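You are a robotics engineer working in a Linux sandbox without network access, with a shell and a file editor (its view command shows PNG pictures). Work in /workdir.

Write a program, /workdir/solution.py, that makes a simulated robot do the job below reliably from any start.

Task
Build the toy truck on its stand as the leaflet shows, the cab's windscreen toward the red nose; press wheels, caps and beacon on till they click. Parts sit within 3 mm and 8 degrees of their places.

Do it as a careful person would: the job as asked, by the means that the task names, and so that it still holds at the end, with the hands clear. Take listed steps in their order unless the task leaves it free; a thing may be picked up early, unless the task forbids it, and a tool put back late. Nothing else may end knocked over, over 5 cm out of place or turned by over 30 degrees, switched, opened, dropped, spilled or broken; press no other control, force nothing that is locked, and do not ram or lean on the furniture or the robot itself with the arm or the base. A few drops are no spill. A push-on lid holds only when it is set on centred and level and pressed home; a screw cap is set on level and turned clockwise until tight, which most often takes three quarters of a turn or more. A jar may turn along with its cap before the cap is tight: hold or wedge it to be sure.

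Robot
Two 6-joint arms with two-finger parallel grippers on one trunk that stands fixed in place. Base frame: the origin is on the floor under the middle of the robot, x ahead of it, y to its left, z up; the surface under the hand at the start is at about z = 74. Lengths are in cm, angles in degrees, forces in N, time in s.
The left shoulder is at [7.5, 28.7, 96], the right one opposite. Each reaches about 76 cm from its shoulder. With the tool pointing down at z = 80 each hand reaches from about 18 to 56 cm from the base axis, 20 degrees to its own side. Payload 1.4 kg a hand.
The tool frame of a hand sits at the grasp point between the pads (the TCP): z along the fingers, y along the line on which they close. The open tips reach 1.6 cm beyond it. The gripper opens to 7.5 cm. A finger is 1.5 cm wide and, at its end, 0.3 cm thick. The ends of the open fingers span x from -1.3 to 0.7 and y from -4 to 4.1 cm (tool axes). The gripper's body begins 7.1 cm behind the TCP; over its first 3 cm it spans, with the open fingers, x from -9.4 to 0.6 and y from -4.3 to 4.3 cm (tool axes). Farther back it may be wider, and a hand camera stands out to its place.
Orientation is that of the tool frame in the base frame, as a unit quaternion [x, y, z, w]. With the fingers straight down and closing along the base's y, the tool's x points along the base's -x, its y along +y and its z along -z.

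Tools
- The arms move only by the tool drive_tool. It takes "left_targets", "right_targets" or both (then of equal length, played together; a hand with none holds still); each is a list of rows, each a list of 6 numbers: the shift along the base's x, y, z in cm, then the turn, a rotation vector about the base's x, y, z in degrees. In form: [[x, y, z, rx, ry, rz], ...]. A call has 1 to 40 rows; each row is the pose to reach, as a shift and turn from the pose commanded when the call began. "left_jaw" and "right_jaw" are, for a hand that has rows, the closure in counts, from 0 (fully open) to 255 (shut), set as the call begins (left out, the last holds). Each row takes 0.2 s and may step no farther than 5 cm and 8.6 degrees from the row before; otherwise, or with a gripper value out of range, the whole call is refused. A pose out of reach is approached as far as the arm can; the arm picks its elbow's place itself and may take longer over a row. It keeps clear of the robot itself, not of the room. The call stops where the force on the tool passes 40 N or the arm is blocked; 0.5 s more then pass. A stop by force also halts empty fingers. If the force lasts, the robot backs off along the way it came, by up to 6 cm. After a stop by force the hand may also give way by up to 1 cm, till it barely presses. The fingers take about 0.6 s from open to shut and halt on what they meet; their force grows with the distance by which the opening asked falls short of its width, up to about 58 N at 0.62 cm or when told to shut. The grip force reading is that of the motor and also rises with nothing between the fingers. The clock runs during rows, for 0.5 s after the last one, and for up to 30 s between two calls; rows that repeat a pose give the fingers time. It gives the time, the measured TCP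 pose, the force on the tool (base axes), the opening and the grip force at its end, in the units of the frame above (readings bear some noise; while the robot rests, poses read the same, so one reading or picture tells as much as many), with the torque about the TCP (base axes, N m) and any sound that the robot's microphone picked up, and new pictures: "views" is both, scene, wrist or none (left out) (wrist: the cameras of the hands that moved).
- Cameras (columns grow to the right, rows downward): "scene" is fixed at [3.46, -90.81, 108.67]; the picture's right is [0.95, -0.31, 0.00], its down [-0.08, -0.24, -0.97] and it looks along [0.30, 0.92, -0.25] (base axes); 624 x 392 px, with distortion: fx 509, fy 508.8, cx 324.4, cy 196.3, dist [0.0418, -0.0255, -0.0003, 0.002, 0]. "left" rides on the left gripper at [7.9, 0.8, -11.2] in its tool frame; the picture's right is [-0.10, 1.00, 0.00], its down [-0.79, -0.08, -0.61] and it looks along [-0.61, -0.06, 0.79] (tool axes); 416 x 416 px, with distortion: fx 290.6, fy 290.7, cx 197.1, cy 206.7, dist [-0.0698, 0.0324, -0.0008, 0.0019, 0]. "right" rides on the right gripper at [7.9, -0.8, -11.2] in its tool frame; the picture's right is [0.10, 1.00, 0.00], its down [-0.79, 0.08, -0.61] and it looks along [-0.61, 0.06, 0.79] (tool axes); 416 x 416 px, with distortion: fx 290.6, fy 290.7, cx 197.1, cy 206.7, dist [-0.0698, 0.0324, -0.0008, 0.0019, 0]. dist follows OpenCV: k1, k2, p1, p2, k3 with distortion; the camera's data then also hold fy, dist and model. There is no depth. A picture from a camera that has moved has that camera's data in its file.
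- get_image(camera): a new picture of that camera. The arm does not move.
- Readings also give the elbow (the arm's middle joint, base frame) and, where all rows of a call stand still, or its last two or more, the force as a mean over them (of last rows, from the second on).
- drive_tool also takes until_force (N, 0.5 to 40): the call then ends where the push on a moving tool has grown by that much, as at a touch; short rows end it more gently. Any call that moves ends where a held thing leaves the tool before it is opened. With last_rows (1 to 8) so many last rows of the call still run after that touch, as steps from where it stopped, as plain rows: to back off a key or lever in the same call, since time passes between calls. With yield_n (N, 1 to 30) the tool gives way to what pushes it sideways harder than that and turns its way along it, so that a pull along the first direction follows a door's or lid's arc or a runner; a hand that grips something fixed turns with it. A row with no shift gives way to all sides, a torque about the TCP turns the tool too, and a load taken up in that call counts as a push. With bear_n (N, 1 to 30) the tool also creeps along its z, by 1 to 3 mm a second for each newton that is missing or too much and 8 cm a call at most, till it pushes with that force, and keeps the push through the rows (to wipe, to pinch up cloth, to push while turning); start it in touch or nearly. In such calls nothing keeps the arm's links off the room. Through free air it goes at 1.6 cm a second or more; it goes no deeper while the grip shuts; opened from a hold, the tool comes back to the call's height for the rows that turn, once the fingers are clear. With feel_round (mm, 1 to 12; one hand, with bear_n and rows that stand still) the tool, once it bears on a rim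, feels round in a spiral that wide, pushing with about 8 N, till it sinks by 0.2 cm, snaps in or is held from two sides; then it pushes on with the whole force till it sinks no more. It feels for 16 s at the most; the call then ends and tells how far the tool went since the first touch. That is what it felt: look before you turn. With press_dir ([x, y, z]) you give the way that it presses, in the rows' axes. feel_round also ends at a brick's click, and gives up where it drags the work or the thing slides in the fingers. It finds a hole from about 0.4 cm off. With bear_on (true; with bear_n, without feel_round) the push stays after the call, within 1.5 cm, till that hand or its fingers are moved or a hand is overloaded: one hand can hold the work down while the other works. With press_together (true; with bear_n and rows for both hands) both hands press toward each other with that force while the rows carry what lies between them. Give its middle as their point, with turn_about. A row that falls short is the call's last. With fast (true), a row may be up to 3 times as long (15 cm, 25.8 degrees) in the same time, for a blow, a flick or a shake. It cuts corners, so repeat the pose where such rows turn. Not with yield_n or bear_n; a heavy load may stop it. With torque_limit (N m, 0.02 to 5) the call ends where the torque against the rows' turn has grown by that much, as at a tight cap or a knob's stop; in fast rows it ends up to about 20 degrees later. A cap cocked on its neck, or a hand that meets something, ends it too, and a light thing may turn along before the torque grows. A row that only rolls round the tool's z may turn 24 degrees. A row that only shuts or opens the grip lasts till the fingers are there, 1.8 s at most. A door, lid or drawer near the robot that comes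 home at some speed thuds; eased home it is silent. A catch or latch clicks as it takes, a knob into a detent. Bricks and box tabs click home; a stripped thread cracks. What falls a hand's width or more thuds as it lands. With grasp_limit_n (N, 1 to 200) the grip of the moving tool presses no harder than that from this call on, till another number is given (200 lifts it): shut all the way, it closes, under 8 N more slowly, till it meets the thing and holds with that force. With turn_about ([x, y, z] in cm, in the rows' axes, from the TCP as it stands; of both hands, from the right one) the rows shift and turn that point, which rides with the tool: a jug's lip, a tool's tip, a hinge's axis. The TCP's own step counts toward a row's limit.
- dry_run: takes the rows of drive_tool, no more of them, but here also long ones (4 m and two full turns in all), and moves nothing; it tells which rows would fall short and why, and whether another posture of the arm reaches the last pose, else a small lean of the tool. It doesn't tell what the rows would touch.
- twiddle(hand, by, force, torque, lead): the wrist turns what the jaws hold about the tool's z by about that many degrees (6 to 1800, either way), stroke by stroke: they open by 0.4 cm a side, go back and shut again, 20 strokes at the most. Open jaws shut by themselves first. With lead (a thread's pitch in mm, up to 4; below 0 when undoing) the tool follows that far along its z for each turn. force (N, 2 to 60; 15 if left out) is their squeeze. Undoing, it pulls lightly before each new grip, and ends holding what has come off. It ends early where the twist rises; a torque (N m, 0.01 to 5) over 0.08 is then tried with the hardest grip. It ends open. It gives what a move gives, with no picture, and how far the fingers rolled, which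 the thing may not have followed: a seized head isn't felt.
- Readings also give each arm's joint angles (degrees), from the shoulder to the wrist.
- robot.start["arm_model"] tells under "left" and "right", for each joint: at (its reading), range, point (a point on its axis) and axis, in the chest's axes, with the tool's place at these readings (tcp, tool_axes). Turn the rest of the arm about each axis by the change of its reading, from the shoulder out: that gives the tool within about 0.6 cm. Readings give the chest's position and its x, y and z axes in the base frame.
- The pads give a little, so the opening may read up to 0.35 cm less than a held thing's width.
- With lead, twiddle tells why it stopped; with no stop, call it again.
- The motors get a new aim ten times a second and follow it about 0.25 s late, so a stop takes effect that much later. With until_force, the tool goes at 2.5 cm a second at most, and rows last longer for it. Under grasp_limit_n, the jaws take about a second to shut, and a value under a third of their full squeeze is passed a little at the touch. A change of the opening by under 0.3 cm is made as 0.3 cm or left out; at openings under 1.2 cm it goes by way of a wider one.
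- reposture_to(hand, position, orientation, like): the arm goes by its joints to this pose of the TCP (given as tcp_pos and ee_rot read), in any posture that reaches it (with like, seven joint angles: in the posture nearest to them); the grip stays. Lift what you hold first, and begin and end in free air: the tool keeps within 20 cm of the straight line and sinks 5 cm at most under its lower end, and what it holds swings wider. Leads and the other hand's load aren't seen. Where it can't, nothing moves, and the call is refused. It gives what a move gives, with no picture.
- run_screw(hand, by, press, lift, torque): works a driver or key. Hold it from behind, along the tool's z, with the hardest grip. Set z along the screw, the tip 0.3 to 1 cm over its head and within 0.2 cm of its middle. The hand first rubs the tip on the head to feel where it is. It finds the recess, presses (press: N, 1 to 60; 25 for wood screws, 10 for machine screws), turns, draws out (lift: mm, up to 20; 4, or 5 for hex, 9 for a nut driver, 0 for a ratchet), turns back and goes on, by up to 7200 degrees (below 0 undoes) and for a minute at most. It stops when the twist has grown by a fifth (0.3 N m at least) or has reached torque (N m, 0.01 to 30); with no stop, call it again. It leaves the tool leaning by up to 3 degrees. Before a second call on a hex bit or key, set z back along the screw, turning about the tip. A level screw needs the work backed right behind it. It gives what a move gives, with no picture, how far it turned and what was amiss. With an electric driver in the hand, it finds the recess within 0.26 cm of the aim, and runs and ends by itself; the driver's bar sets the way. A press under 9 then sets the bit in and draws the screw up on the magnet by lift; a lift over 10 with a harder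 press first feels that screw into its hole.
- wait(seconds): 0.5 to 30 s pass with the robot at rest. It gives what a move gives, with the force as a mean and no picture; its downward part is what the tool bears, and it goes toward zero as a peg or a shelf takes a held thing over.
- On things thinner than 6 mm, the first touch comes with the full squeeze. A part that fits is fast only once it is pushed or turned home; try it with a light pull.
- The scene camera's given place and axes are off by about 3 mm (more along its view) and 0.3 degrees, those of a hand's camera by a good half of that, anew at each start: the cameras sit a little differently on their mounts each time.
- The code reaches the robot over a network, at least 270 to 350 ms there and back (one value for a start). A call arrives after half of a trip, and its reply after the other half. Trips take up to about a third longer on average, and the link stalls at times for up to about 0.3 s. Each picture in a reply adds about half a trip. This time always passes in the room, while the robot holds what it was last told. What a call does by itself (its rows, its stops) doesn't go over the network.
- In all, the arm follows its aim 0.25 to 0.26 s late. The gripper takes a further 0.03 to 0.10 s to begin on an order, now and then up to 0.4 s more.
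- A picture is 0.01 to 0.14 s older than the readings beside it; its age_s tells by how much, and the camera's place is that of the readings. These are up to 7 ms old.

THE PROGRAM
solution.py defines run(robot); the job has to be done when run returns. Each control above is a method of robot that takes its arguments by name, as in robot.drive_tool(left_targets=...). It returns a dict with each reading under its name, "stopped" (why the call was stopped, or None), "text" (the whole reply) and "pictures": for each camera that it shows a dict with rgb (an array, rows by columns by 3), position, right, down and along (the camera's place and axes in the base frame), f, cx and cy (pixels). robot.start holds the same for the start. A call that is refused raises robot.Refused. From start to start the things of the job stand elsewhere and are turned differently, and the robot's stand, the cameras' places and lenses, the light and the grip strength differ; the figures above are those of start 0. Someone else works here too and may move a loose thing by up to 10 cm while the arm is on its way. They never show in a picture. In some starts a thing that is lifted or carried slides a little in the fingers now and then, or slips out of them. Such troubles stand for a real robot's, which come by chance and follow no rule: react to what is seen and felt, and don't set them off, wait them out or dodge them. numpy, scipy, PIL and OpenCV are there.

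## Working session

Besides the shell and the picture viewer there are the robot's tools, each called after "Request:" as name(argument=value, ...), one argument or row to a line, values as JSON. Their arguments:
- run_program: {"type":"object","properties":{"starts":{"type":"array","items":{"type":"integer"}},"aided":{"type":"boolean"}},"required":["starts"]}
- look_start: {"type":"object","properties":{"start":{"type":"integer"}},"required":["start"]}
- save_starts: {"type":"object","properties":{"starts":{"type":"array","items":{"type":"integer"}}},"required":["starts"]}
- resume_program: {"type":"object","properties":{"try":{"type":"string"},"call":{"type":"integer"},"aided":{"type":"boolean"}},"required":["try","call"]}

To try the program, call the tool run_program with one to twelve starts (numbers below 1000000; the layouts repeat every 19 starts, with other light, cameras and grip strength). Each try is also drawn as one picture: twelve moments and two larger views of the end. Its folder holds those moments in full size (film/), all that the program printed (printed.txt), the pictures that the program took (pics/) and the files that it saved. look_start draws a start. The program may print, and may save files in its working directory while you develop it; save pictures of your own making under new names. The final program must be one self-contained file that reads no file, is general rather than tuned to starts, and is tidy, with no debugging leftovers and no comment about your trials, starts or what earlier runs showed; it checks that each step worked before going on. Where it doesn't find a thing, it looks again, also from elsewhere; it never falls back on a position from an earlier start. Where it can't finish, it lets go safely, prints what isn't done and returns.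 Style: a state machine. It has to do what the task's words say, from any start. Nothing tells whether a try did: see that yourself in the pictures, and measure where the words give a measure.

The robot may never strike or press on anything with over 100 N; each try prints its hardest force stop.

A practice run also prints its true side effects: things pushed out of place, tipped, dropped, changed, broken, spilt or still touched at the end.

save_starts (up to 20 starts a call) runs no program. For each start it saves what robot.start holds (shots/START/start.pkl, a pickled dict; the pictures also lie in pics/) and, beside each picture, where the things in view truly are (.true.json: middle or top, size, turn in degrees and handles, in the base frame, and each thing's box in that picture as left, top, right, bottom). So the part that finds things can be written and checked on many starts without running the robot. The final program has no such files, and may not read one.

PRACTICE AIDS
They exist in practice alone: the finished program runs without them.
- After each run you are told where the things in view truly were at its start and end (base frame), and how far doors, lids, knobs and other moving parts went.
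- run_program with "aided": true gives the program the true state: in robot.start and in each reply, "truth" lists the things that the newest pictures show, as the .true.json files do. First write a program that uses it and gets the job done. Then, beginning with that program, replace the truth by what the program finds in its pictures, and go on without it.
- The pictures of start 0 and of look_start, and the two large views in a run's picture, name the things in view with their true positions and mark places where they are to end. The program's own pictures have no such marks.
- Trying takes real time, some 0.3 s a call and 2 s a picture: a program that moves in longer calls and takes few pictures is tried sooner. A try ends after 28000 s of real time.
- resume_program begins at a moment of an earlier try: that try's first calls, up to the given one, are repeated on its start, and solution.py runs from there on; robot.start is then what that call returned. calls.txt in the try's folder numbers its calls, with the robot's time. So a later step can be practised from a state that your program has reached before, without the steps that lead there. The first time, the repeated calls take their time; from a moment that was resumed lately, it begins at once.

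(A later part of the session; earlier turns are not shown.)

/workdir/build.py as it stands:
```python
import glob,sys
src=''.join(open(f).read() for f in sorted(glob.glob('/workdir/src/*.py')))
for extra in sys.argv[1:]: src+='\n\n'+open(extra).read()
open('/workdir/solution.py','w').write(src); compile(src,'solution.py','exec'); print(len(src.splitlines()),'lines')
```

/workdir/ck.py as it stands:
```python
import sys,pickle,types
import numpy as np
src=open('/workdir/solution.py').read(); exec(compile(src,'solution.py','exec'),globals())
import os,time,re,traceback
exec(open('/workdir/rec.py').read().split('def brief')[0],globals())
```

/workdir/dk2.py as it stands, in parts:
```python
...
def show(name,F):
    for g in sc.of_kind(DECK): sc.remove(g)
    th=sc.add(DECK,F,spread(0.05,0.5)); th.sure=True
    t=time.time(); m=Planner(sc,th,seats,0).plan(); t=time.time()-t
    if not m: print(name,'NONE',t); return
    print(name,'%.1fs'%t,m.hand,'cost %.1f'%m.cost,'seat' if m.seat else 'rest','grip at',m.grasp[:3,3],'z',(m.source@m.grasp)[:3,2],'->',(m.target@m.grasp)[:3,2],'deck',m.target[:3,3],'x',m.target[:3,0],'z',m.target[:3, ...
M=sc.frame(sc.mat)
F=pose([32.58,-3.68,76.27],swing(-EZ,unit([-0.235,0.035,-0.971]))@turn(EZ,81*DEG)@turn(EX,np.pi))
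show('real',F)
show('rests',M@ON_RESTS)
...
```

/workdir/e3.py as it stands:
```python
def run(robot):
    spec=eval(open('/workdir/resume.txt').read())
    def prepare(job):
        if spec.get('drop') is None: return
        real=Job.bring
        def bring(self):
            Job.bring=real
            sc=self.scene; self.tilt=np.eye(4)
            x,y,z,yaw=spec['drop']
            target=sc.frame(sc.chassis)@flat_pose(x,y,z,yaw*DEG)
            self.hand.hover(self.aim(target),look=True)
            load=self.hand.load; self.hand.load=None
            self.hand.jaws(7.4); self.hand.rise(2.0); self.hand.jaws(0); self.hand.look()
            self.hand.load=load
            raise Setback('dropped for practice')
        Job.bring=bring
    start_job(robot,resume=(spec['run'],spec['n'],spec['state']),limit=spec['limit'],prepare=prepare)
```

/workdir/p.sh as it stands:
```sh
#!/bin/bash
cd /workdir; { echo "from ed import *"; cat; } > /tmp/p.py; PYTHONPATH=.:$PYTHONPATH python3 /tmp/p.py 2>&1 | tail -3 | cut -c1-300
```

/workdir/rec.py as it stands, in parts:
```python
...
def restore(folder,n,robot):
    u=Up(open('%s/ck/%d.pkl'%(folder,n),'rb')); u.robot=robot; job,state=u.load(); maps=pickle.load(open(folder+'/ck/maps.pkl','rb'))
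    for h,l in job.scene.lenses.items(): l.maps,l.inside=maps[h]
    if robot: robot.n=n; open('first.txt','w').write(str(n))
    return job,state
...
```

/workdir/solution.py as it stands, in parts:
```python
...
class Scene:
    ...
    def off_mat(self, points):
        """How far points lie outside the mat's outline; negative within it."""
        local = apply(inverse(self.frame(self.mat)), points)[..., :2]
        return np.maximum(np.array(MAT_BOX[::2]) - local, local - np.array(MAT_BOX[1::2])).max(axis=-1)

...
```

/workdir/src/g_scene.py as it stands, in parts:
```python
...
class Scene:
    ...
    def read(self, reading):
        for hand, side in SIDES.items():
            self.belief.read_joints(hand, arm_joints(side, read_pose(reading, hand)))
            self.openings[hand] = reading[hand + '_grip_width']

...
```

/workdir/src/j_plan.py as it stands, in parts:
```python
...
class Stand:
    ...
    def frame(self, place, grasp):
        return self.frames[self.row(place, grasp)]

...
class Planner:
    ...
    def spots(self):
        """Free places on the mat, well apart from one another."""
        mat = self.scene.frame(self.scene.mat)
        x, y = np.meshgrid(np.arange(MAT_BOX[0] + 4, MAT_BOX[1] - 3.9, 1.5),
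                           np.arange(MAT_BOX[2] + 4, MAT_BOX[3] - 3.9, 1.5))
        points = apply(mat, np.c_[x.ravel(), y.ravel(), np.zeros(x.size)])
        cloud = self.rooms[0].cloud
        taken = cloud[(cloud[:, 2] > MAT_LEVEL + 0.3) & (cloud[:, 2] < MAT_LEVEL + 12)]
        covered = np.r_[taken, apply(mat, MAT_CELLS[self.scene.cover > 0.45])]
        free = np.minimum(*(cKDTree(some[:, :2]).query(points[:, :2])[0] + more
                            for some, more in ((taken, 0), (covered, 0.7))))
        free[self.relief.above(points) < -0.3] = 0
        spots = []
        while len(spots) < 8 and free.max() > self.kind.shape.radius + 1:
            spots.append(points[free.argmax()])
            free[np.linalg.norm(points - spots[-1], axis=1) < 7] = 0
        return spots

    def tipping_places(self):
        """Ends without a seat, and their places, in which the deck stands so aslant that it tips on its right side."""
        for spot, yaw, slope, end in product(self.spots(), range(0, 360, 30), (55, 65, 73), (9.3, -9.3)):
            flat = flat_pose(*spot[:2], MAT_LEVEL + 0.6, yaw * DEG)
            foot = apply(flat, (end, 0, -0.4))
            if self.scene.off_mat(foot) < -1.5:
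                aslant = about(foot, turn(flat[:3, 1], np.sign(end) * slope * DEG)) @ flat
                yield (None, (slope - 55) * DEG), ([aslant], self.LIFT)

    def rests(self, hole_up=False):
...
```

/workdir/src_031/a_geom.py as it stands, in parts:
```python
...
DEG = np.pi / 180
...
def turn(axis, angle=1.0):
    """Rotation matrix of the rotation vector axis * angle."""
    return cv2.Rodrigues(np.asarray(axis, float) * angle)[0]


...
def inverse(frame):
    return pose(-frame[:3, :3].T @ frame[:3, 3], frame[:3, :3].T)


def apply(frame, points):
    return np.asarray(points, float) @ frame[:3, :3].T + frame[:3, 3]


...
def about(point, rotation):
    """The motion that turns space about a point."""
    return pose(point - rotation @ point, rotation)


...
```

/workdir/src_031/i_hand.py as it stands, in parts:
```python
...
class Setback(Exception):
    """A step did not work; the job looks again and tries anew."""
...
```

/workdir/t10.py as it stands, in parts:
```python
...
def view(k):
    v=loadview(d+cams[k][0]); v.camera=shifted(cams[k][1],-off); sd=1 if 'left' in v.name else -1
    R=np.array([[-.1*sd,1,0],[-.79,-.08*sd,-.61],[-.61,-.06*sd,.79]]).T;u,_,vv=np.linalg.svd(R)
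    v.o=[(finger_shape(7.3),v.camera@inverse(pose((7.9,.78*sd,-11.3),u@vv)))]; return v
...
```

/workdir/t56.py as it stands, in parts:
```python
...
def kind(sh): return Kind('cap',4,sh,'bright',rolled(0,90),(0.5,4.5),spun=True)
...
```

```bash
cd /workdir; export OMP_NUM_THREADS=1 OPENBLAS_NUM_THREADS=1; echo "import resource; print('peak MB',resource.getrusage(0).ru_maxrss/1000, len(grasps_of(DECK).frames))" >> dk2.py; python3 dk2.py 2>&1 | cut -c1-230
```

```text
real 1.5s left cost 8.2 rest grip at [ 0.315  0.    -1.668] z [-0.259 -0.137 -0.956] -> [ 0.03  -0.171 -0.985] deck [45.757 24.467 75.68 ] x [-0.174  0.985  0.   ] z [ 0.  0. -1.] tipz 76.37
rests 0.2s right cost 0.1 seat grip at [0.137 0.    0.75 ] z [ 0. -0. -1.] -> [ 0.004 -0.001 -1.   ] deck [43.298 -3.914 79.941] x [-0.013 -1.     0.001] z [-0.004  0.001  1.   ] tipz 75.65
flat near 0.3s right cost 2.5 seat grip at [1.305 0.    1.3  ] z [ 0. -0. -1.] -> [ 0.004 -0.001 -1.   ] deck [43.298 -3.914 79.941] x [-0.013 -1.     0.001] z [-0.004  0.001  1.   ] tipz 75.20
flip x 1.5s left cost 0.5 rest grip at [-0.186  0.    -1.689] z [ 0.087 -0.    -0.996] -> [ 0.087 -0.    -0.996] deck [45.757 24.467 75.68 ] x [1. 0. 0.] z [ 0. -0. -1.] tipz 75.70
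flat near 0.1s right cost 2.5 seat grip at [1.305 0.    1.3  ] z [ 0. -0. -1.] -> [ 0.004 -0.001 -1.   ] deck [43.298 -3.914 79.941] x [-0.013 -1.     0.001] z [-0.004  0.001  1.   ] tipz 75.20
flip near 1.1s left cost 7.3 rest grip at [-0.186  0.    -1.689] z [ 0.    -0.087 -0.996] -> [ 0.015 -0.086 -0.996] deck [45.757 24.467 75.68 ] x [ 0.174 -0.985  0.   ] z [-0. -0. -1.] tipz 75.70
flip left 0.9s left cost 5.1 rest grip at [-6.48   0.    -1.224] z [ 0.001 -0.819 -0.574] -> [-0.    -0.866 -0.5  ] deck [45.757 18.734 83.898] x [-0.    -0.423 -0.906] z [-0.    -0.906  0.423] tipz 75.94
lean rest -9.3 1.8s right cost 3.8 seat grip at [1.305 0.    1.3  ] z [-0.191 -0.    -0.982] -> [ 0.004 -0.001 -1.   ] deck [43.298 -3.914 79.941] x [-0.013 -1.     0.001] z [-0.004  0.001  1.   ] tipz 75.73
lean rest -9.3 yaw 2.0s right cost 3.8 seat grip at [1.305 0.    1.3  ] z [-0.19  -0.02  -0.982] -> [ 0.004 -0.001 -1.   ] deck [43.298 -3.914 79.941] x [-0.013 -1.     0.001] z [-0.004  0.001  1.   ] tipz 75.73
flip lean rest -9.3 0.8s left cost 7.9 rest grip at [-0.186  0.    -1.689] z [-0.156 -0.087 -0.984] -> [ 0.015 -0.086 -0.996] deck [45.757 24.467 75.68 ] x [ 0.174 -0.985  0.   ] z [-0. -0. -1.] tipz 76.10
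lean rest -10 2.0s right cost 4.3 seat grip at [1.305 0.    1.3  ] z [-0.225 -0.    -0.974] -> [ 0.004 -0.001 -1.   ] deck [43.298 -3.914 79.941] x [-0.013 -1.     0.001] z [-0.004  0.001  1.   ] tipz 75.83
lean rest -10 yaw 2.7s right cost 4.5 seat grip at [2.555 0.    1.3  ] z [-0.224 -0.024 -0.974] -> [ 0.004 -0.001 -1.   ] deck [43.298 -3.914 79.941] x [-0.013 -1.     0.001] z [-0.004  0.001  1.   ] tipz 75.83
flip lean rest -10 0.8s left cost 8.1 rest grip at [-0.186  0.    -1.689] z [-0.19  -0.087 -0.978] -> [ 0.015 -0.086 -0.996] deck [45.757 24.467 75.68 ] x [ 0.174 -0.985  0.   ] z [-0. -0. -1.] tipz 76.18
lean rest -10.7 3.1s right cost 4.8 seat grip at [1.305 0.    1.3  ] z [-0.259 -0.    -0.966] -> [ 0.004 -0.001 -1.   ] deck [43.298 -3.914 79.941] x [-0.013 -1.     0.001] z [-0.004  0.001  1.   ] tipz 75.92
lean rest -10.7 yaw 2.8s right cost 4.9 seat grip at [2.555 0.    1.3  ] z [-0.257 -0.027 -0.966] -> [ 0.004 -0.001 -1.   ] deck [43.298 -3.914 79.941] x [-0.013 -1.     0.001] z [-0.004  0.001  1.   ] tipz 75.92
flip lean rest -10.7 1.6s left cost 1.5 rest grip at [-0.186  0.    -1.689] z [-0.224 -0.088 -0.971] -> [ 0.087 -0.    -0.996] deck [45.757 24.467 75.68 ] x [1. 0. 0.] z [ 0. -0. -1.] tipz 76.27
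lean rest -11.3 3.2s right cost 5.6 seat grip at [2.555 0.    1.3  ] z [-0.309 -0.001 -0.951] -> [ 0.004 -0.001 -1.   ] deck [43.298 -3.914 79.941] x [-0.013 -1.     0.001] z [-0.004  0.001  1.   ] tipz 76.06
lean rest -11.3 yaw 2.9s right cost 5.6 seat grip at [2.555 0.    1.3  ] z [-0.307 -0.033 -0.951] -> [ 0.004 -0.001 -1.   ] deck [43.298 -3.914 79.941] x [-0.013 -1.     0.001] z [-0.004  0.001  1.   ] tipz 76.06
flip lean rest -11.3 0.7s left cost 8.5 rest grip at [-0.186  0.    -1.689] z [-0.274 -0.088 -0.958] -> [ 0.015 -0.086 -0.996] deck [45.757 24.467 75.68 ] x [ 0.174 -0.985  0.   ] z [-0. -0. -1.] tipz 76.39
lean wheels 45 NONE 6.945524454116821
on posts 0.2s right cost 0.1 seat grip at [0.137 0.    0.75 ] z [ 0. -0. -1.] -> [ 0.004 -0.001 -1.   ] deck [43.298 -3.914 79.941] x [-0.013 -1.     0.001] z [-0.004  0.001  1.   ] tipz 80.15
peak MB 154.036 10452
```

```bash
cd /workdir; export OMP_NUM_THREADS=1 OPENBLAS_NUM_THREADS=1; sed -e "s/th.sure=True/th.sure=True; th.carries=1/" -e "s/^show('real',F)/show0=show; show=lambda n,F: n.startswith('flip') and show0(n,F)/" -e "s/'cost %.1f'%m.cost/'cost %.1f risk %.1f'%(m.cost,m.risk)/" dk2.py > dk3.py; python3 dk3.py | cut -c1-230; python3 build.py rec.py e3.py
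```

```text
flip x 1.6s left cost 5.6 risk 2.9 rest grip at [-6.48   0.    -1.224] z [ 0.819 -0.    -0.574] -> [-0.    -0.866 -0.5  ] deck [45.757 18.734 83.898] x [-0.    -0.423 -0.906] z [-0.    -0.906  0.423] tipz 75.94
flip near 1.2s left cost 7.3 risk 0.6 rest grip at [-0.186  0.    -1.689] z [ 0.    -0.087 -0.996] -> [ 0.015 -0.086 -0.996] deck [45.757 24.467 75.68 ] x [ 0.174 -0.985  0.   ] z [-0. -0. -1.] tipz 75.70
flip left 1.0s left cost 5.1 risk 2.4 rest grip at [-6.48   0.    -1.224] z [ 0.001 -0.819 -0.574] -> [-0.    -0.866 -0.5  ] deck [45.757 18.734 83.898] x [-0.    -0.423 -0.906] z [-0.    -0.906  0.423] tipz 75.94
flip lean rest -9.3 0.8s left cost 7.9 risk 1.1 rest grip at [-0.186  0.    -1.689] z [-0.156 -0.087 -0.984] -> [ 0.015 -0.086 -0.996] deck [45.757 24.467 75.68 ] x [ 0.174 -0.985  0.   ] z [-0. -0. -1.] tipz 76.10
flip lean rest -10 0.8s left cost 8.1 risk 1.3 rest grip at [-0.186  0.    -1.689] z [-0.19  -0.087 -0.978] -> [ 0.015 -0.086 -0.996] deck [45.757 24.467 75.68 ] x [ 0.174 -0.985  0.   ] z [-0. -0. -1.] tipz 76.18
flip lean rest -10.7 0.8s left cost 7.2 risk 4.2 rest grip at [-8.98   0.    -1.224] z [-0.128 -0.819 -0.559] -> [-0.    -0.866 -0.5  ] deck [45.757 18.734 83.898] x [-0.    -0.423 -0.906] z [-0.    -0.906  0.423] tipz 76.50
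flip lean rest -11.3 0.7s left cost 8.5 risk 1.8 rest grip at [-0.186  0.    -1.689] z [-0.274 -0.088 -0.958] -> [ 0.015 -0.086 -0.996] deck [45.757 24.467 75.68 ] x [ 0.174 -0.985  0.   ] z [-0. -0. -1.] tipz 76.39
peak MB 154.824 10452
3491 lines
```

Request:
resume_program(
  try="033_start247",
  call=399,
  aided=true,
)

```text
start 247: the program ran to its end; ended at 1412 s after 43 calls; force stops 0; side effects: none; picture: runs/037_start247/film.png
truly, at the start (base frame, cm): drive motor middle [36.8, 27.0, 76.7], turned -163.0 degrees; drive motor middle [45.0, 12.2, 76.7], turned 100.0 degrees; drive motor middle [55.2, 33.3, 75.6], turned 73.0 degrees; drive motor middle [50.2, 14.5, 76.7], turned -85.0 degrees; spacer middle [23.7, -21.1, 76.2], turned 123.0 degrees; spacer middle [41.7, -39.2, 75.1], turned 164.0 degrees; spacer middle [42.7, -28.6, 76.2], turned -95.0 degrees; truck deck middle [29.0, -3.5, 76.6], turned -91.0 degrees; truck cab middle [48.2, -35.5, 77.3], turned 166.0 degrees; battery pack middle [31.9, -18.9, 75.9], turned 12.0 degrees; bottle cap wheel middle [26.7, 21.5, 75.9], turned -105.0 degrees; bottle cap wheel middle [24.2, 11.0, 75.9], turned 102.0 degrees; bottle cap wheel middle [36.5, 34.7, 74.8], turned -60.0 degrees; bottle cap wheel middle [35.8, 16.0, 75.9], turned -90.0 degrees; post cap middle [55.7, -9.7, 74.9], turned 34.0 degrees; post cap middle [49.8, -19.4, 75.8], turned 110.0 degrees
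truly, at the end (base frame, cm): drive motor middle [46.4, 0.6, 78.2], turned -90.0 degrees; drive motor middle [46.3, -7.7, 78.2], turned 89.0 degrees; drive motor middle [39.8, 0.6, 78.2], turned -91.0 degrees; drive motor middle [39.7, -7.6, 78.2], turned 89.0 degrees; spacer middle [45.0, 4.8, 78.2], turned -157.0 degrees; spacer middle [41.3, 4.9, 78.2], turned -65.0 degrees; spacer middle [41.0, -11.9, 78.2], turned -68.0 degrees; spacer middle [44.8, -12.0, 78.2], turned -98.0 degrees; truck deck middle [45.4, 24.6, 75.6], turned -80.0 degrees; truck cab middle [48.2, -35.5, 77.3], turned 166.0 degrees; battery pack middle [31.9, -18.9, 75.9], turned 12.0 degrees; bottle cap wheel middle [38.3, 2.7, 78.2], turned 89.0 degrees; bottle cap wheel middle [47.9, 2.7, 78.2], turned -90.0 degrees; bottle cap wheel middle [38.2, -9.6, 78.2], turned 89.0 degrees; bottle cap wheel middle [47.7, -9.8, 78.2], turned -91.0 degrees; post cap middle [55.7, -9.7, 74.9], turned 34.0 degrees
f.tipping_places())
    ^^^^^^^^^^^^^^^^^
ValueError: not enough values to unpack (expected 2, got 0)

Setback: not enough values to unpack (expected 2, got 0).
CRASH self.thing, self.seats, self.failures).plan()
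                ~~~~~~~^^^^^^^^^^^^^^^^^^^^^^^^^^^^^^^^^^^^^^^^^^^^^^^^^^^
  File "solution.py", line 2475, in __init__
    self.ends, places = zip(*self.tipping_places())
    ^^^^^^^^^^^^^^^^^
ValueError: not enough values to unpack (expected 2, got 0)

Setback: not enough values to unpack (expected 2, got 0).
CRASH self.thing, self.seats, self.failures).plan()
                ~~~~~~~^^^^^^^^^^^^^^^^^^^^^^^^^^^^^^^^^^^^^^^^^^^^^^^^^^^
  File "solution.py", line 2475, in __init__
    self.ends, places = zip(*self.tipping_places())
    ^^^^^^^^^^^^^^^^^
ValueError: not enough values to unpack (expected 2, got 0)

Setback: not enough values to unpack (expected 2, got 0).
CRASH self.thing, self.seats, self.failures).plan()
                ~~~~~~~^^^^^^^^^^^^^^^^^^^^^^^^^^^^^^^^^^^^^^^^^^^^^^^^^^^
  File "solution.py", line 2475, in __init__
    self.ends, places = zip(*self.tipping_places())
    ^^^^^^^^^^^^^^^^^
ValueError: not enough values to unpack (expected 2, got 0)

Setback: not enough values to unpack (expected 2, got 0).
CRASH self.thing, self.seats, self.failures).plan()
                ~~~~~~~^^^^^^^^^^^^^^^^^^^^^^^^^^^^^^^^^^^^^^^^^^^^^^^^^^^
  File "solution.py", line 2475, in __init__
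    self.ends, places = zip(*self.tipping_places())
    ^^^^^^^^^^^^^^^^^
ValueError: not enough values to unpack (expected 2, got 0)

Setback: not enough values to unpack (expected 2, got 0).
CRASH self.thing, self.seats, self.failures).plan()
                ~~~~~~~^^^^^^^^^^^^^^^^^^^^^^^^^^^^^^^^^^^^^^^^^^^^^^^^^^^
  File "solution.py", line 2475, in __init__
    self.ends, places = zip(*self.tipping_places())
    ^^^^^^^^^^^^^^^^^
ValueError: not enough values to unpack (expected 2, got 0)

Setback: not enough values to unpack (expected 2, got 0).
CRASH self.thing, self.seats, self.failures).plan()
                ~~~~~~~^^^^^^^^^^^^^^^^^^^^^^^^^^^^^^^^^^^^^^^^^^^^^^^^^^^
  File "solution.py", line 2475, in __init__
    self.ends, places = zip(*self.tipping_places())
    ^^^^^^^^^^^^^^^^^
ValueError: not enough values to unpack (expected 2, got 0)

Setback: not enough values to unpack (expected 2, got 0).
Not done: 1 of 1, deck.
Not done: 4 of 4, cap.
Not done: 1 of 1, battery.
Not done: 1 of 1, cab.
Not done: 1 of 1, beacon.
calls 442 real 119 cpu 27
```

```bash
cd /workdir; python3 build.py; export OMP_NUM_THREADS=1 OPENBLAS_NUM_THREADS=1; ls runs/037_start247/ck | sort -n | head -12 | tr '\n' ' '; cat > dk4.py <<'E'
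exec(open('ck.py').read())
for n in (407,419):
    job,st=restore('runs/037_start247',n,None); sc=job.scene
    c=sc.cover.reshape(67,-1)
    print(n,st,[(t,apply(inverse(sc.frame(sc.mat)),sc.frame(t)[:3,3]).round(0)) for t in sc.things if not t.fitted])
    for row in c.T[::-1]: print(''.join('#' if v>0.62 else '?' if v>0.45 else '.' for v in row))
E
python3 dk4.py
```

```text
3356 lines
maps.pkl 401.pkl 402.pkl 406.pkl 407.pkl 408.pkl 415.pkl 419.pkl 420.pkl 421.pkl 422.pkl 423.pkl 407 study [(cap, array([31., -2.,  1.])), (battery, array([ 15., -11.,   1.])), (cap, array([16.,  7.,  1.])), (cab, array([32.,  5.,  2.])), (beacon, array([ 36., -16.,  -0.])), (cap, array([34., -8.,  1.])), (deck, array([  0., -10.,  -0.]))]
......................??...?.......................................
.........................?#.............#.......................###
......................?....?#?...........?.......#?............####
....................???.................?#.......#?............####
......................?...#..?##...#..?..#?....................####
........................#.#?..##???.##?...#...................#####
.....................?....#???????????????#....................####
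...................?.?.?##????????????????##.....................??
....................?..?????????????????????.......................
.......................?????????????????????.....................?.
.....................?.?????????????????????.......................
.......................?????????????????????....................#..
.....................#.##########?##?######.....................#..
.........................?##..?##?###..?#..........................
.......................#..##...#???#.?##...........................
.........................??............?...........................
.......................?###??......................................
.......................?##################........................#
..?....................###??###############......#.................
.....#..................?????##############....###.................
.......................??????##############.....##?................
....?.......?.........?.###################....?##.................
......................#?###################.....##.................
...........?............??###??.??????##?##........#...............
.........................?###.........##...................?.......
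.........................####.........##...........................
...........................#..........#?...........................
...................................................................
...................................................................
419 study [(cap, array([31., -2.,  1.])), (battery, array([ 15., -11.,   1.])), (cap, array([16.,  7.,  1.])), (cab, array([32.,  5.,  2.])), (beacon, array([ 36., -16.,  -0.])), (cap, array([34., -8.,  1.])), (deck, array([-28.,   2.,   1.]))]
......................??...?.......................................
.......................?.?#.............#.......................###
......................?....?#?...........?.......#?............####
..........?....?......?.................?#.......#?............####
.....?..............?.....#..?##...#..?..#?....................####
......................?.#.#?..##???.##?...#...................#####
.....................?....#???????????????#....................####
................?....#.?##????????????????##.....................??
................?......?????????????????????.......................
.............?.........?????????????????????.....................?.
.......?...............?????????????????????.......................
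.?....................??????????????????????....................#..
.......................##########?##?######.....................#..
.........................?##...##?###?.?#..........................
.........................?##....???#...#...........................
...........................##......................................
...............?.......?##.........................................
.......................?#################.........................#
..?..............?.....###??###############.?....#.................
........................?????##############.?..###.................
.......................??????##############.....##?................
....?.................?.###################..?..##.................
......................#?###################..?..##.................
...........?............?.?##.........##?##..?.....#...............
...........................##.........####??.?.............?.......
...........................##...???...###..........................
...........................##.........?.....???....................
...................................................................
...................................................................
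```

```bash
cd /workdir; ./p.sh <<'E'
sub('j_plan',"for some, more in ((taken, 0), (covered, 0.7))))","for some, more in ((taken, 0), (covered, max(0.7, self.kind.shape.radius - 3.3)))))")
sub('j_plan',"""            self.ends, places = zip(*self.tipping_places())
""","""            self.ends, places = self.tipping_places()
""")
sub('j_plan',"""        for spot, yaw, slope, end in product(self.spots(), range""","""        ends, places = [], []
        for spot, yaw, slope, end in product(self.spots(), range""")
sub('j_plan',"""                aslant = about(foot, turn(flat[:3, 1], np.sign(end) * slope * DEG)) @ flat
                yield (None, (slope - 55) * DEG), ([aslant], self.LIFT)
""","""                ends.append((None, (slope - 55) * DEG))
                places.append(([about(foot, turn(flat[:3, 1], np.sign(end) * slope * DEG)) @ flat], self.LIFT))
        if not places:
            raise Setback('no room to turn the deck over')
        return ends, places
""")
E
python3 build.py rec.py e3.py
```

```text
3495 lines
```

Request:
resume_program(
  try="033_start247",
  call=399,
  aided=true,
)

```text
start 247: the program ran to its end; ended at 1584 s after 76 calls; force stops 0; side effects: truck cap2 is still touched; picture: runs/038_start247/film.png
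truly, at the start (base frame, cm): drive motor middle [36.8, 27.0, 76.7], turned -163.0 degrees; drive motor middle [45.0, 12.2, 76.7], turned 100.0 degrees; drive motor middle [55.2, 33.3, 75.6], turned 73.0 degrees; drive motor middle [50.2, 14.5, 76.7], turned -85.0 degrees; spacer middle [23.7, -21.1, 76.2], turned 123.0 degrees; spacer middle [41.7, -39.2, 75.1], turned 164.0 degrees; spacer middle [42.7, -28.6, 76.2], turned -95.0 degrees; truck deck middle [29.0, -3.5, 76.6], turned -91.0 degrees; truck cab middle [48.2, -35.5, 77.3], turned 166.0 degrees; battery pack middle [31.9, -18.9, 75.9], turned 12.0 degrees; bottle cap wheel middle [26.7, 21.5, 75.9], turned -105.0 degrees; bottle cap wheel middle [24.2, 11.0, 75.9], turned 102.0 degrees; bottle cap wheel middle [36.5, 34.7, 74.8], turned -60.0 degrees; bottle cap wheel middle [35.8, 16.0, 75.9], turned -90.0 degrees; post cap middle [55.7, -9.7, 74.9], turned 34.0 degrees; post cap middle [49.8, -19.4, 75.8], turned 110.0 degrees
truly, at the end (base frame, cm): drive motor middle [46.4, 0.6, 78.2], turned -90.0 degrees; drive motor middle [46.3, -7.7, 78.2], turned 89.0 degrees; drive motor middle [39.8, 0.6, 78.2], turned -91.0 degrees; drive motor middle [39.7, -7.6, 78.2], turned 89.0 degrees; spacer middle [45.0, 4.8, 78.2], turned -157.0 degrees; spacer middle [41.3, 4.9, 78.2], turned -65.0 degrees; spacer middle [41.0, -11.9, 78.2], turned -68.0 degrees; spacer middle [44.8, -12.0, 78.2], turned -98.0 degrees; truck deck middle [43.0, -3.6, 79.9], turned -91.0 degrees; truck cab middle [48.2, -35.5, 77.3], turned 166.0 degrees; battery pack middle [31.9, -18.9, 75.9], turned 12.0 degrees; bottle cap wheel middle [38.3, 2.7, 78.2], turned 89.0 degrees; bottle cap wheel middle [47.9, 2.7, 78.2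], turned -90.0 degrees; bottle cap wheel middle [38.2, -9.6, 78.2], turned 89.0 degrees; bottle cap wheel middle [47.7, -9.8, 78.2], turned -91.0 degrees; post cap middle [55.7, -9.7, 74.9], turned 34.0 degrees
Setback: the deck slipped out of the fingers.
Setback: the deck slipped out of the fingers.
Setback: the deck is not to be seen clearly.
^^^^^^^^^^^^^^^^^^^^^^^^^^^^
  File "solution.py", line 2109, in play
    self.take(self.robot.drive_tool(**arguments))
              ~~~~~~~~~~~~~~~~~~~~~^^^^^^^^^^^^^
  File "solution.py", line 3378, in call
    if s.n>=s.limit or os.path.exists('/workdir/STOP'): raise Limit('dev limit')
                                                        ^^^^^^^^^^^^^^^^^^^^^^^^
<run_path>.Limit: dev limit

calls 475 real 318 cpu 72
```

```bash
cd /workdir && cat runs/038_start247/notes.txt | cut -c1-220 | head -80
```

```text
  #400 drive_tool stop=stopped in row 6 (right hand): the held thing left the tool; the commanded pose is now the measured one
  #400 r cha:58,82/42/1 sta:71,93/21/1 dec:2,19/3/1! mot:62,89/55/0 mot:55,94/27/1 mot:53,62/35/1 mot:72,88/45/0 whe:70,95/25/1 spa:75,96/35/1 spa:67,92/17/0
recover @401 deck right
choose @402 deck right
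look_over @402 deck right
  #403 r cha:59,84/110/0 sta:64,91/72/1 mot:63,90/58/1 mot:57,89/44/3 mot:63,81/58/0 mot:58,78/52/0 whe:72,95/26/1 whe:65,90/36/1 whe:68,90/27/0 spa:67,93/34/0 spa:81,100/38/0 spa:39,100/18/0 spa:58,97/37/0
  #404 r cha:55,82/119/0 sta:55,82/67/1 mot:60,89/57/0 mot:57,91/55/1 mot:54,71/52/0 mot:55,69/52/1 whe:72,95/25/1 whe:57,91/21/0 whe:57,87/27/0 whe:75,92/42/1 spa:62,89/33/0 spa:73,97/36/0 spa:54,100/33/0 spa:56,93/34/0
  #405 r cha:57,85/114/1 sta:55,84/59/0 mot:66,92/63/0 mot:65,86/59/1 mot:58,70/54/0 mot:60,76/60/1 whe:73,94/26/0 whe:59,93/21/0 whe:56,80/31/0 whe:81,94/36/0 spa:53,96/34/0 spa:62,85/38/0 spa:56,100/28/0 spa:51,96/24/0
  #406 r cha:56,85/116/0 sta:50,78/50/1 mot:66,92/59/0 mot:61,89/51/0 mot:54,69/49/1 mot:63,81/56/0 whe:70,95/25/0 whe:61,96/22/0 whe:64,84/34/0 whe:63,77/36/0 spa:81,98/39/0 spa:70,94/28/0 spa:62,87/40/0 spa:67,85/44/0 
choose @406 deck right
search @406 deck right
  #407 r cha:64,88/61/1 sta:55,96/37/1 mot:76,95/66/0 mot:64,97/34/1 mot:77,99/48/1 mot:73,91/57/0 whe:49,83/17/0 whe:66,91/26/1 whe:68,89/39/0 spa:77,95/37/0 spa:84,99/32/0
choose @407 deck right
study @407 deck right
  #408 r cha:58,88/50/2 sta:69,88/32/0 mot:52,79/12/0 mot:74,90/42/0 mot:78,94/61/0 whe:56,87/12/0 whe:53,87/29/1 spa:69,95/40/0 spa:85,100/31/0 dec:59,66/59/1
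  #409 r cha:65,89/44/1 sta:55,90/29/2 mot:80,92/12/0 mot:58,95/24/1 mot:66,88/51/0 whe:82,94/24/0 whe:77,94/43/0 spa:81,99/38/0 spa:85,100/25/0 dec:75,95/95/15
plan @409 deck right
  move deck right w 5.6 cost 6.4 z [ 0.06  0.8  -0.59] [-0.43  0.75 -0.5 ] from [33.  -3.9 75.6] to [33.9 23.4 83.9] rest
pick @409 deck right
  #410 r cha:56,77/39/1 sta:56,86/11/0 dec:48,57/100/40 mot:59,92/27/0 mot:28,67/4/0! mot:52,99/12/1 whe:42,85/6/1 whe:54,85/21/0 whe:63,94/24/0 spa:72,91/44/0 bat:41,61/11/9
  #411 r cha:50,80/23/0 dec:46,59/98/38 mot:61,98/6/0 whe:40,83/6/0 whe:51,97/16/0 spa:64,94/22/0 bat:39,70/16/7
  I jaws #413 5.51 58.3 
  #414 r cha:47,82/22/0 dec:34,45/55/0! mot:87,100/7/1 whe:19,62/2/0! whe:40,99/10/1 spa:66,95/24/0 bat:43,79/19/4
  #415 drive_tool stop=stopped in row 7 (right hand): the held thing left the tool; the commanded pose is now the measured one
  #415 r cha:47,79/34/0 sta:59,95/9/0 dec:2,10/4/0! mot:45,85/20/1 mot:17,78/2/0! mot:48,99/11/1 whe:45,94/6/0 whe:56,84/25/0 whe:59,94/29/0 spa:65,93/31/0 bat:41,49/11/4
  SETBACK @415 pick: the deck slipped out of the fingers
recover @415 deck right
choose @416 deck right
look_over @416 deck right
  #417 r cha:60,83/113/0 sta:64,93/73/1 mot:65,90/59/0 mot:62,95/49/1 mot:64,85/59/0 mot:61,78/54/0 whe:69,96/25/0 whe:64,92/37/0 whe:79,94/33/0 spa:68,91/34/0 spa:80,100/38/0 spa:38,100/18/0 spa:57,97/37/0
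  #418 r cha:56,84/122/1 sta:54,81/66/1 mot:62,89/59/0 mot:64,94/61/0 mot:53,72/53/0 mot:56,70/54/0 whe:71,96/25/0 whe:57,92/21/0 whe:62,88/30/0 whe:76,95/44/0 spa:64,91/35/0 spa:74,96/39/0 spa:56,100/34/0 spa:58,93/35/0
  #419 r cha:57,84/113/0 sta:51,76/55/0 mot:65,92/61/0 mot:66,85/60/0 mot:57,73/53/0 mot:62,77/64/0 whe:72,94/25/0 whe:58,94/21/0 whe:62,89/33/0 whe:79,92/34/0 spa:58,97/37/0 spa:53,74/34/0 spa:50,100/25/0 spa:52,94/25/0
  #420 r cha:54,86/113/0 sta:48,82/50/1 mot:66,92/60/0 mot:63,94/52/1 mot:59,72/54/1 mot:66,85/59/0 whe:70,96/25/0 whe:61,96/22/0 whe:65,88/34/0 whe:65,77/38/0 spa:83,99/40/0 spa:76,97/30/0 spa:63,87/41/0 spa:65,82/42/0 
choose @420 deck right
study @420 deck right
  #421 r cha:59,86/57/2 sta:70,95/36/0 mot:67,90/53/0 mot:35,63/3/1! mot:72,86/43/1 mot:78,92/60/0 whe:50,78/13/1 whe:57,85/31/0 spa:72,99/43/0 spa:86,99/31/0 dec:82,91/108/0
plan @421 deck right
  move deck left w 5.6 cost 1.2 z [-0.19 -0.09 -0.98] [ 0.09 -0.   -1.  ] from [33.1 -3.9 76.1] to [42.8 23.  75.7] rest
pick @421 deck right
  #423 l cha:58,76/26/1 sta:28,60/10/1 dec:93,100/156/1 mot:63,75/19/1 mot:34,64/16/0 mot:53,73/35/1 whe:44,72/14/1 spa:20,100/3/0! bat:29,85/4/1!
  #424 l cha:58,80/7/3 sta:48,89/13/1 dec:91,100/156/1 mot:34,55/6/0! mot:38,58/17/1! whe:48,82/18/2
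  I jaws #426 5.47 57.8 
  #427 l cha:51,78/4/0! sta:47,83/10/1 dec:91,100/120/2 mot:38,58/9/0! mot:34,56/9/0! whe:46,64/16/2
  #428 l cha:61,92/32/3 sta:47,87/15/3 dec:91,99/122/1 mot:45,69/22/1 mot:42,60/19/1 whe:23,40/7/1! spa:7,88/0/0!
put_down @428 deck left
  #429 l dec:90,100/122/1
  #432 l dec:93,100/157/1
study @432 deck left
  #433 l cha:64,90/17/0 sta:44,84/12/0 dec:86,96/141/5 whe:32,81/3/0! spa:71,100/8/1
plan @433 deck left
  move deck left w 5.6 cost 6.0 z [ 0.82 -0.   -0.57] [-0.   -0.87 -0.5 ] from [42.8 22.7 75.7] to [38.3 14.2 83.9] rest
pick @433 deck left
  #434 l cha:69,81/9/0 sta:50,63/5/0! dec:70,92/156/1 whe:22,48/4/0!
  #435 l cha:50,83/6/0 sta:54,89/6/0 dec:59,97/131/0 whe:23,59/4/0! spa:39,100/3/1!
  I jaws #437 5.47 58.1 
  #438 l cha:53,80/5/0! sta:59,86/6/0 dec:28,73/58/0 whe:20,52/3/0!
  #439 l cha:60,70/5/0! dec:27,69/60/1 whe:22,45/4/0!
put_down @439 deck left
  #440 l cha:37,73/81/1 sta:50,79/50/0 dec:42,80/92/2 mot:53,71/41/0 mot:54,75/47/1 mot:43,77/50/1 mot:47,67/39/1 whe:59,89/22/0 whe:44,83/17/0 whe:54,79/27/1 whe:71,89/39/0 spa:73,96/46/0 spa:70,93/45/2 spa:52,97/23/0 s
  #443 l cha:41,73/71/3 sta:61,93/64/0 dec:8,40/24/9! mot:52,63/41/0 mot:58,80/52/1 mot:47,79/55/0 mot:47,65/40/1 whe:56,79/22/0 whe:49,82/19/0 whe:53,77/25/1 whe:61,86/34/0 spa:68,95/43/0 spa:69,97/43/0 bat:57,96/25/3
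study @443 deck left
  #444 l cha:49,74/68/0 sta:56,92/52/0 dec:7,42/20/11! mot:54,82/41/1 mot:65,88/57/0 mot:62,86/54/0 mot:62,80/41/0 whe:51,90/18/0 whe:42,73/15/0 whe:60,90/19/0 whe:60,80/34/0 spa:62,94/40/0 spa:81,99/49/0 spa:47,93/21/0 
  SETBACK @444 study: the deck is not to be seen clearly
recover @444 deck left
choose @444 deck left
search @444 deck left
  #445 l cha:58,86/55/1 sta:56,94/31/1 mot:58,98/21/1 mot:59,80/51/0 mot:71,92/54/0 mot:76,96/41/0 whe:31,65/10/0 whe:59,87/29/0 whe:53,72/14/0 spa:58,95/28/0 spa:71,97/23/0 cab:64,82/34/2 bat:56,99/22/1 cap:73,96/47/0
  #446 l cha:51,81/58/0 sta:60,94/33/0 mot:48,80/15/0 mot:66,87/48/0 mot:71,89/56/0 mot:64,87/30/0 whe:47,63/25/0 whe:53,82/10/0 spa:61,99/37/0 spa:67,99/28/0 cap:70,100/17/0
  #447 l cha:68,90/47/1 sta:52,85/24/2 mot:59,79/48/0 mot:39,56/14/0! whe:64,91/32/0 spa:64,100/27/0
choose @447 deck left
search @447 deck left
  #448 l cha:32,49/10/0! sta:47,81/10/0 mot:51,82/10/0 whe:46,91/12/0 whe:57,76/31/0 spa:77,98/23/0
  #449 l cha:40,62/19/1 sta:70,88/17/1 mot:32,62/2/1! whe:31,76/4/0! whe:74,94/16/0 spa:68,98/44/0 spa:68,96/40/1
choose @449 deck left
study @449 deck left
  #450 l cha:52,76/21/0 sta:48,74/12/0 whe:17,55/1/0! whe:49,89/5/0! spa:60,92/15/0 spa:87,100/21/1 dec:69,90/191/2
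plan @450 deck left
  move deck left w 5.6 cost 4.4 z [-0.  0. -1.] [ 0. -0. -1.] from [38.3 20.5 75.5] to [43.3 -3.9 79.9] seat
pick @450 deck left
  #451 l dec:59,81/156/2
```

```bash
cd /workdir && cp -r src src_038 && python3 build.py && python3 lint.py; wc -l solution.py; awk 'length>120' solution.py | wc -l; grep -n "print(" solution.py; grep -n "open(" solution.py | head
```

```text
3360 lines
stored, never read ['_']
long [] over120 1
comments ['except Exception as setback:  # a computation that fails is met like a step that fails']
['from contextlib import suppress', 'from functools import lru_cache', 'from itertools import product', 'import cv2', 'import numpy as np', 'from scipy.spatial import ConvexHull, cKDTree', 'from scipy.spatial.transform import Rotation']
3360 solution.py
1
2768:                print('Setback: %s.' % setback)
3342:                print('Not done: %d of %d, %s.' % (sum(not seat.done for seat in step), len(step), step[0].kind))
3344:            print('Not done: the chassis was not found.')
```

```bash
cd /workdir && awk 'length>120 {print NR": "$0}' solution.py; n=$(awk 'length>120 {print NR}' solution.py); sed -n "$((n-12)),$((n+8))p" solution.py; cat p.sh
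```

```text
1592:                 if distance < 42 and self.off_mat(point) < reach and least < area * (distance / view.lens.f) ** 2 < most:
        return [thing for thing in things if thing is not self.mat and np.mean(
            thing.shape.distance(apply(inverse(self.frame(thing)), points)) < (-0.4 if thing.fitted else 0)) > 0.1]

    def signs(self, view, kind, masks, reach):
        """The middles of the patches, within reach of the mat, that have the colour and size for a kind of part."""
        looks = [(kind.colour, kind.sizes)]
        if kind is DECK and self.missing is DECK:
            looks.append(('bright', (25, 200)))
        for colour, (least, most) in looks:
            for pixel, area in self.blobs(view, colour, masks):
                point = view.on_level(pixel, MAT_LEVEL + 1)
                distance = np.linalg.norm(point - view.camera[:3, 3])
                if distance < 42 and self.off_mat(point) < reach and least < area * (distance / view.lens.f) ** 2 < most:
                    yield pixel

    def discover(self, view, kinds, reach, keen=False):
        """Adds the parts of these kinds that the view shows within reach of the mat; if keen, in odd poses too."""
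        if DECK in kinds and not self.of_kind(DECK):
            self.find_deck(view)
        for kind in kinds:
            others = self.blockers(view.hand)
#!/bin/bash
cd /workdir; { echo "from ed import *"; cat; } > /tmp/p.py; PYTHONPATH=.:$PYTHONPATH python3 /tmp/p.py 2>&1 | tail -3 | cut -c1-300
```

```bash
cd /workdir && ./p.sh <<'E'
sub('g_scene','''                if distance < 42 and self.off_mat(point) < reach and least < area * (distance / view.lens.f) ** 2 < most:
''','''                size = area * (distance / view.lens.f) ** 2
                if distance < 42 and self.off_mat(point) < reach and least < size < most:
''')
E
python3 build.py && python3 lint.py; awk 'length>120' solution.py | wc -l; python3 -c "import ast;ast.parse(open('solution.py').read())"; rm -rf src_038; cp -r src src_038; cp solution.py solution_038.py; grep -n "truth\|pickle\|open(" solution.py | head
```

```text
3361 lines
stored, never read ['_']
long [] over120 0
comments ['except Exception as setback:  # a computation that fails is met like a step that fails']
['from contextlib import suppress', 'from functools import lru_cache', 'from itertools import product', 'import cv2', 'import numpy as np', 'from scipy.spatial import ConvexHull, cKDTree', 'from scipy.spatial.transform import Rotation']
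0
```

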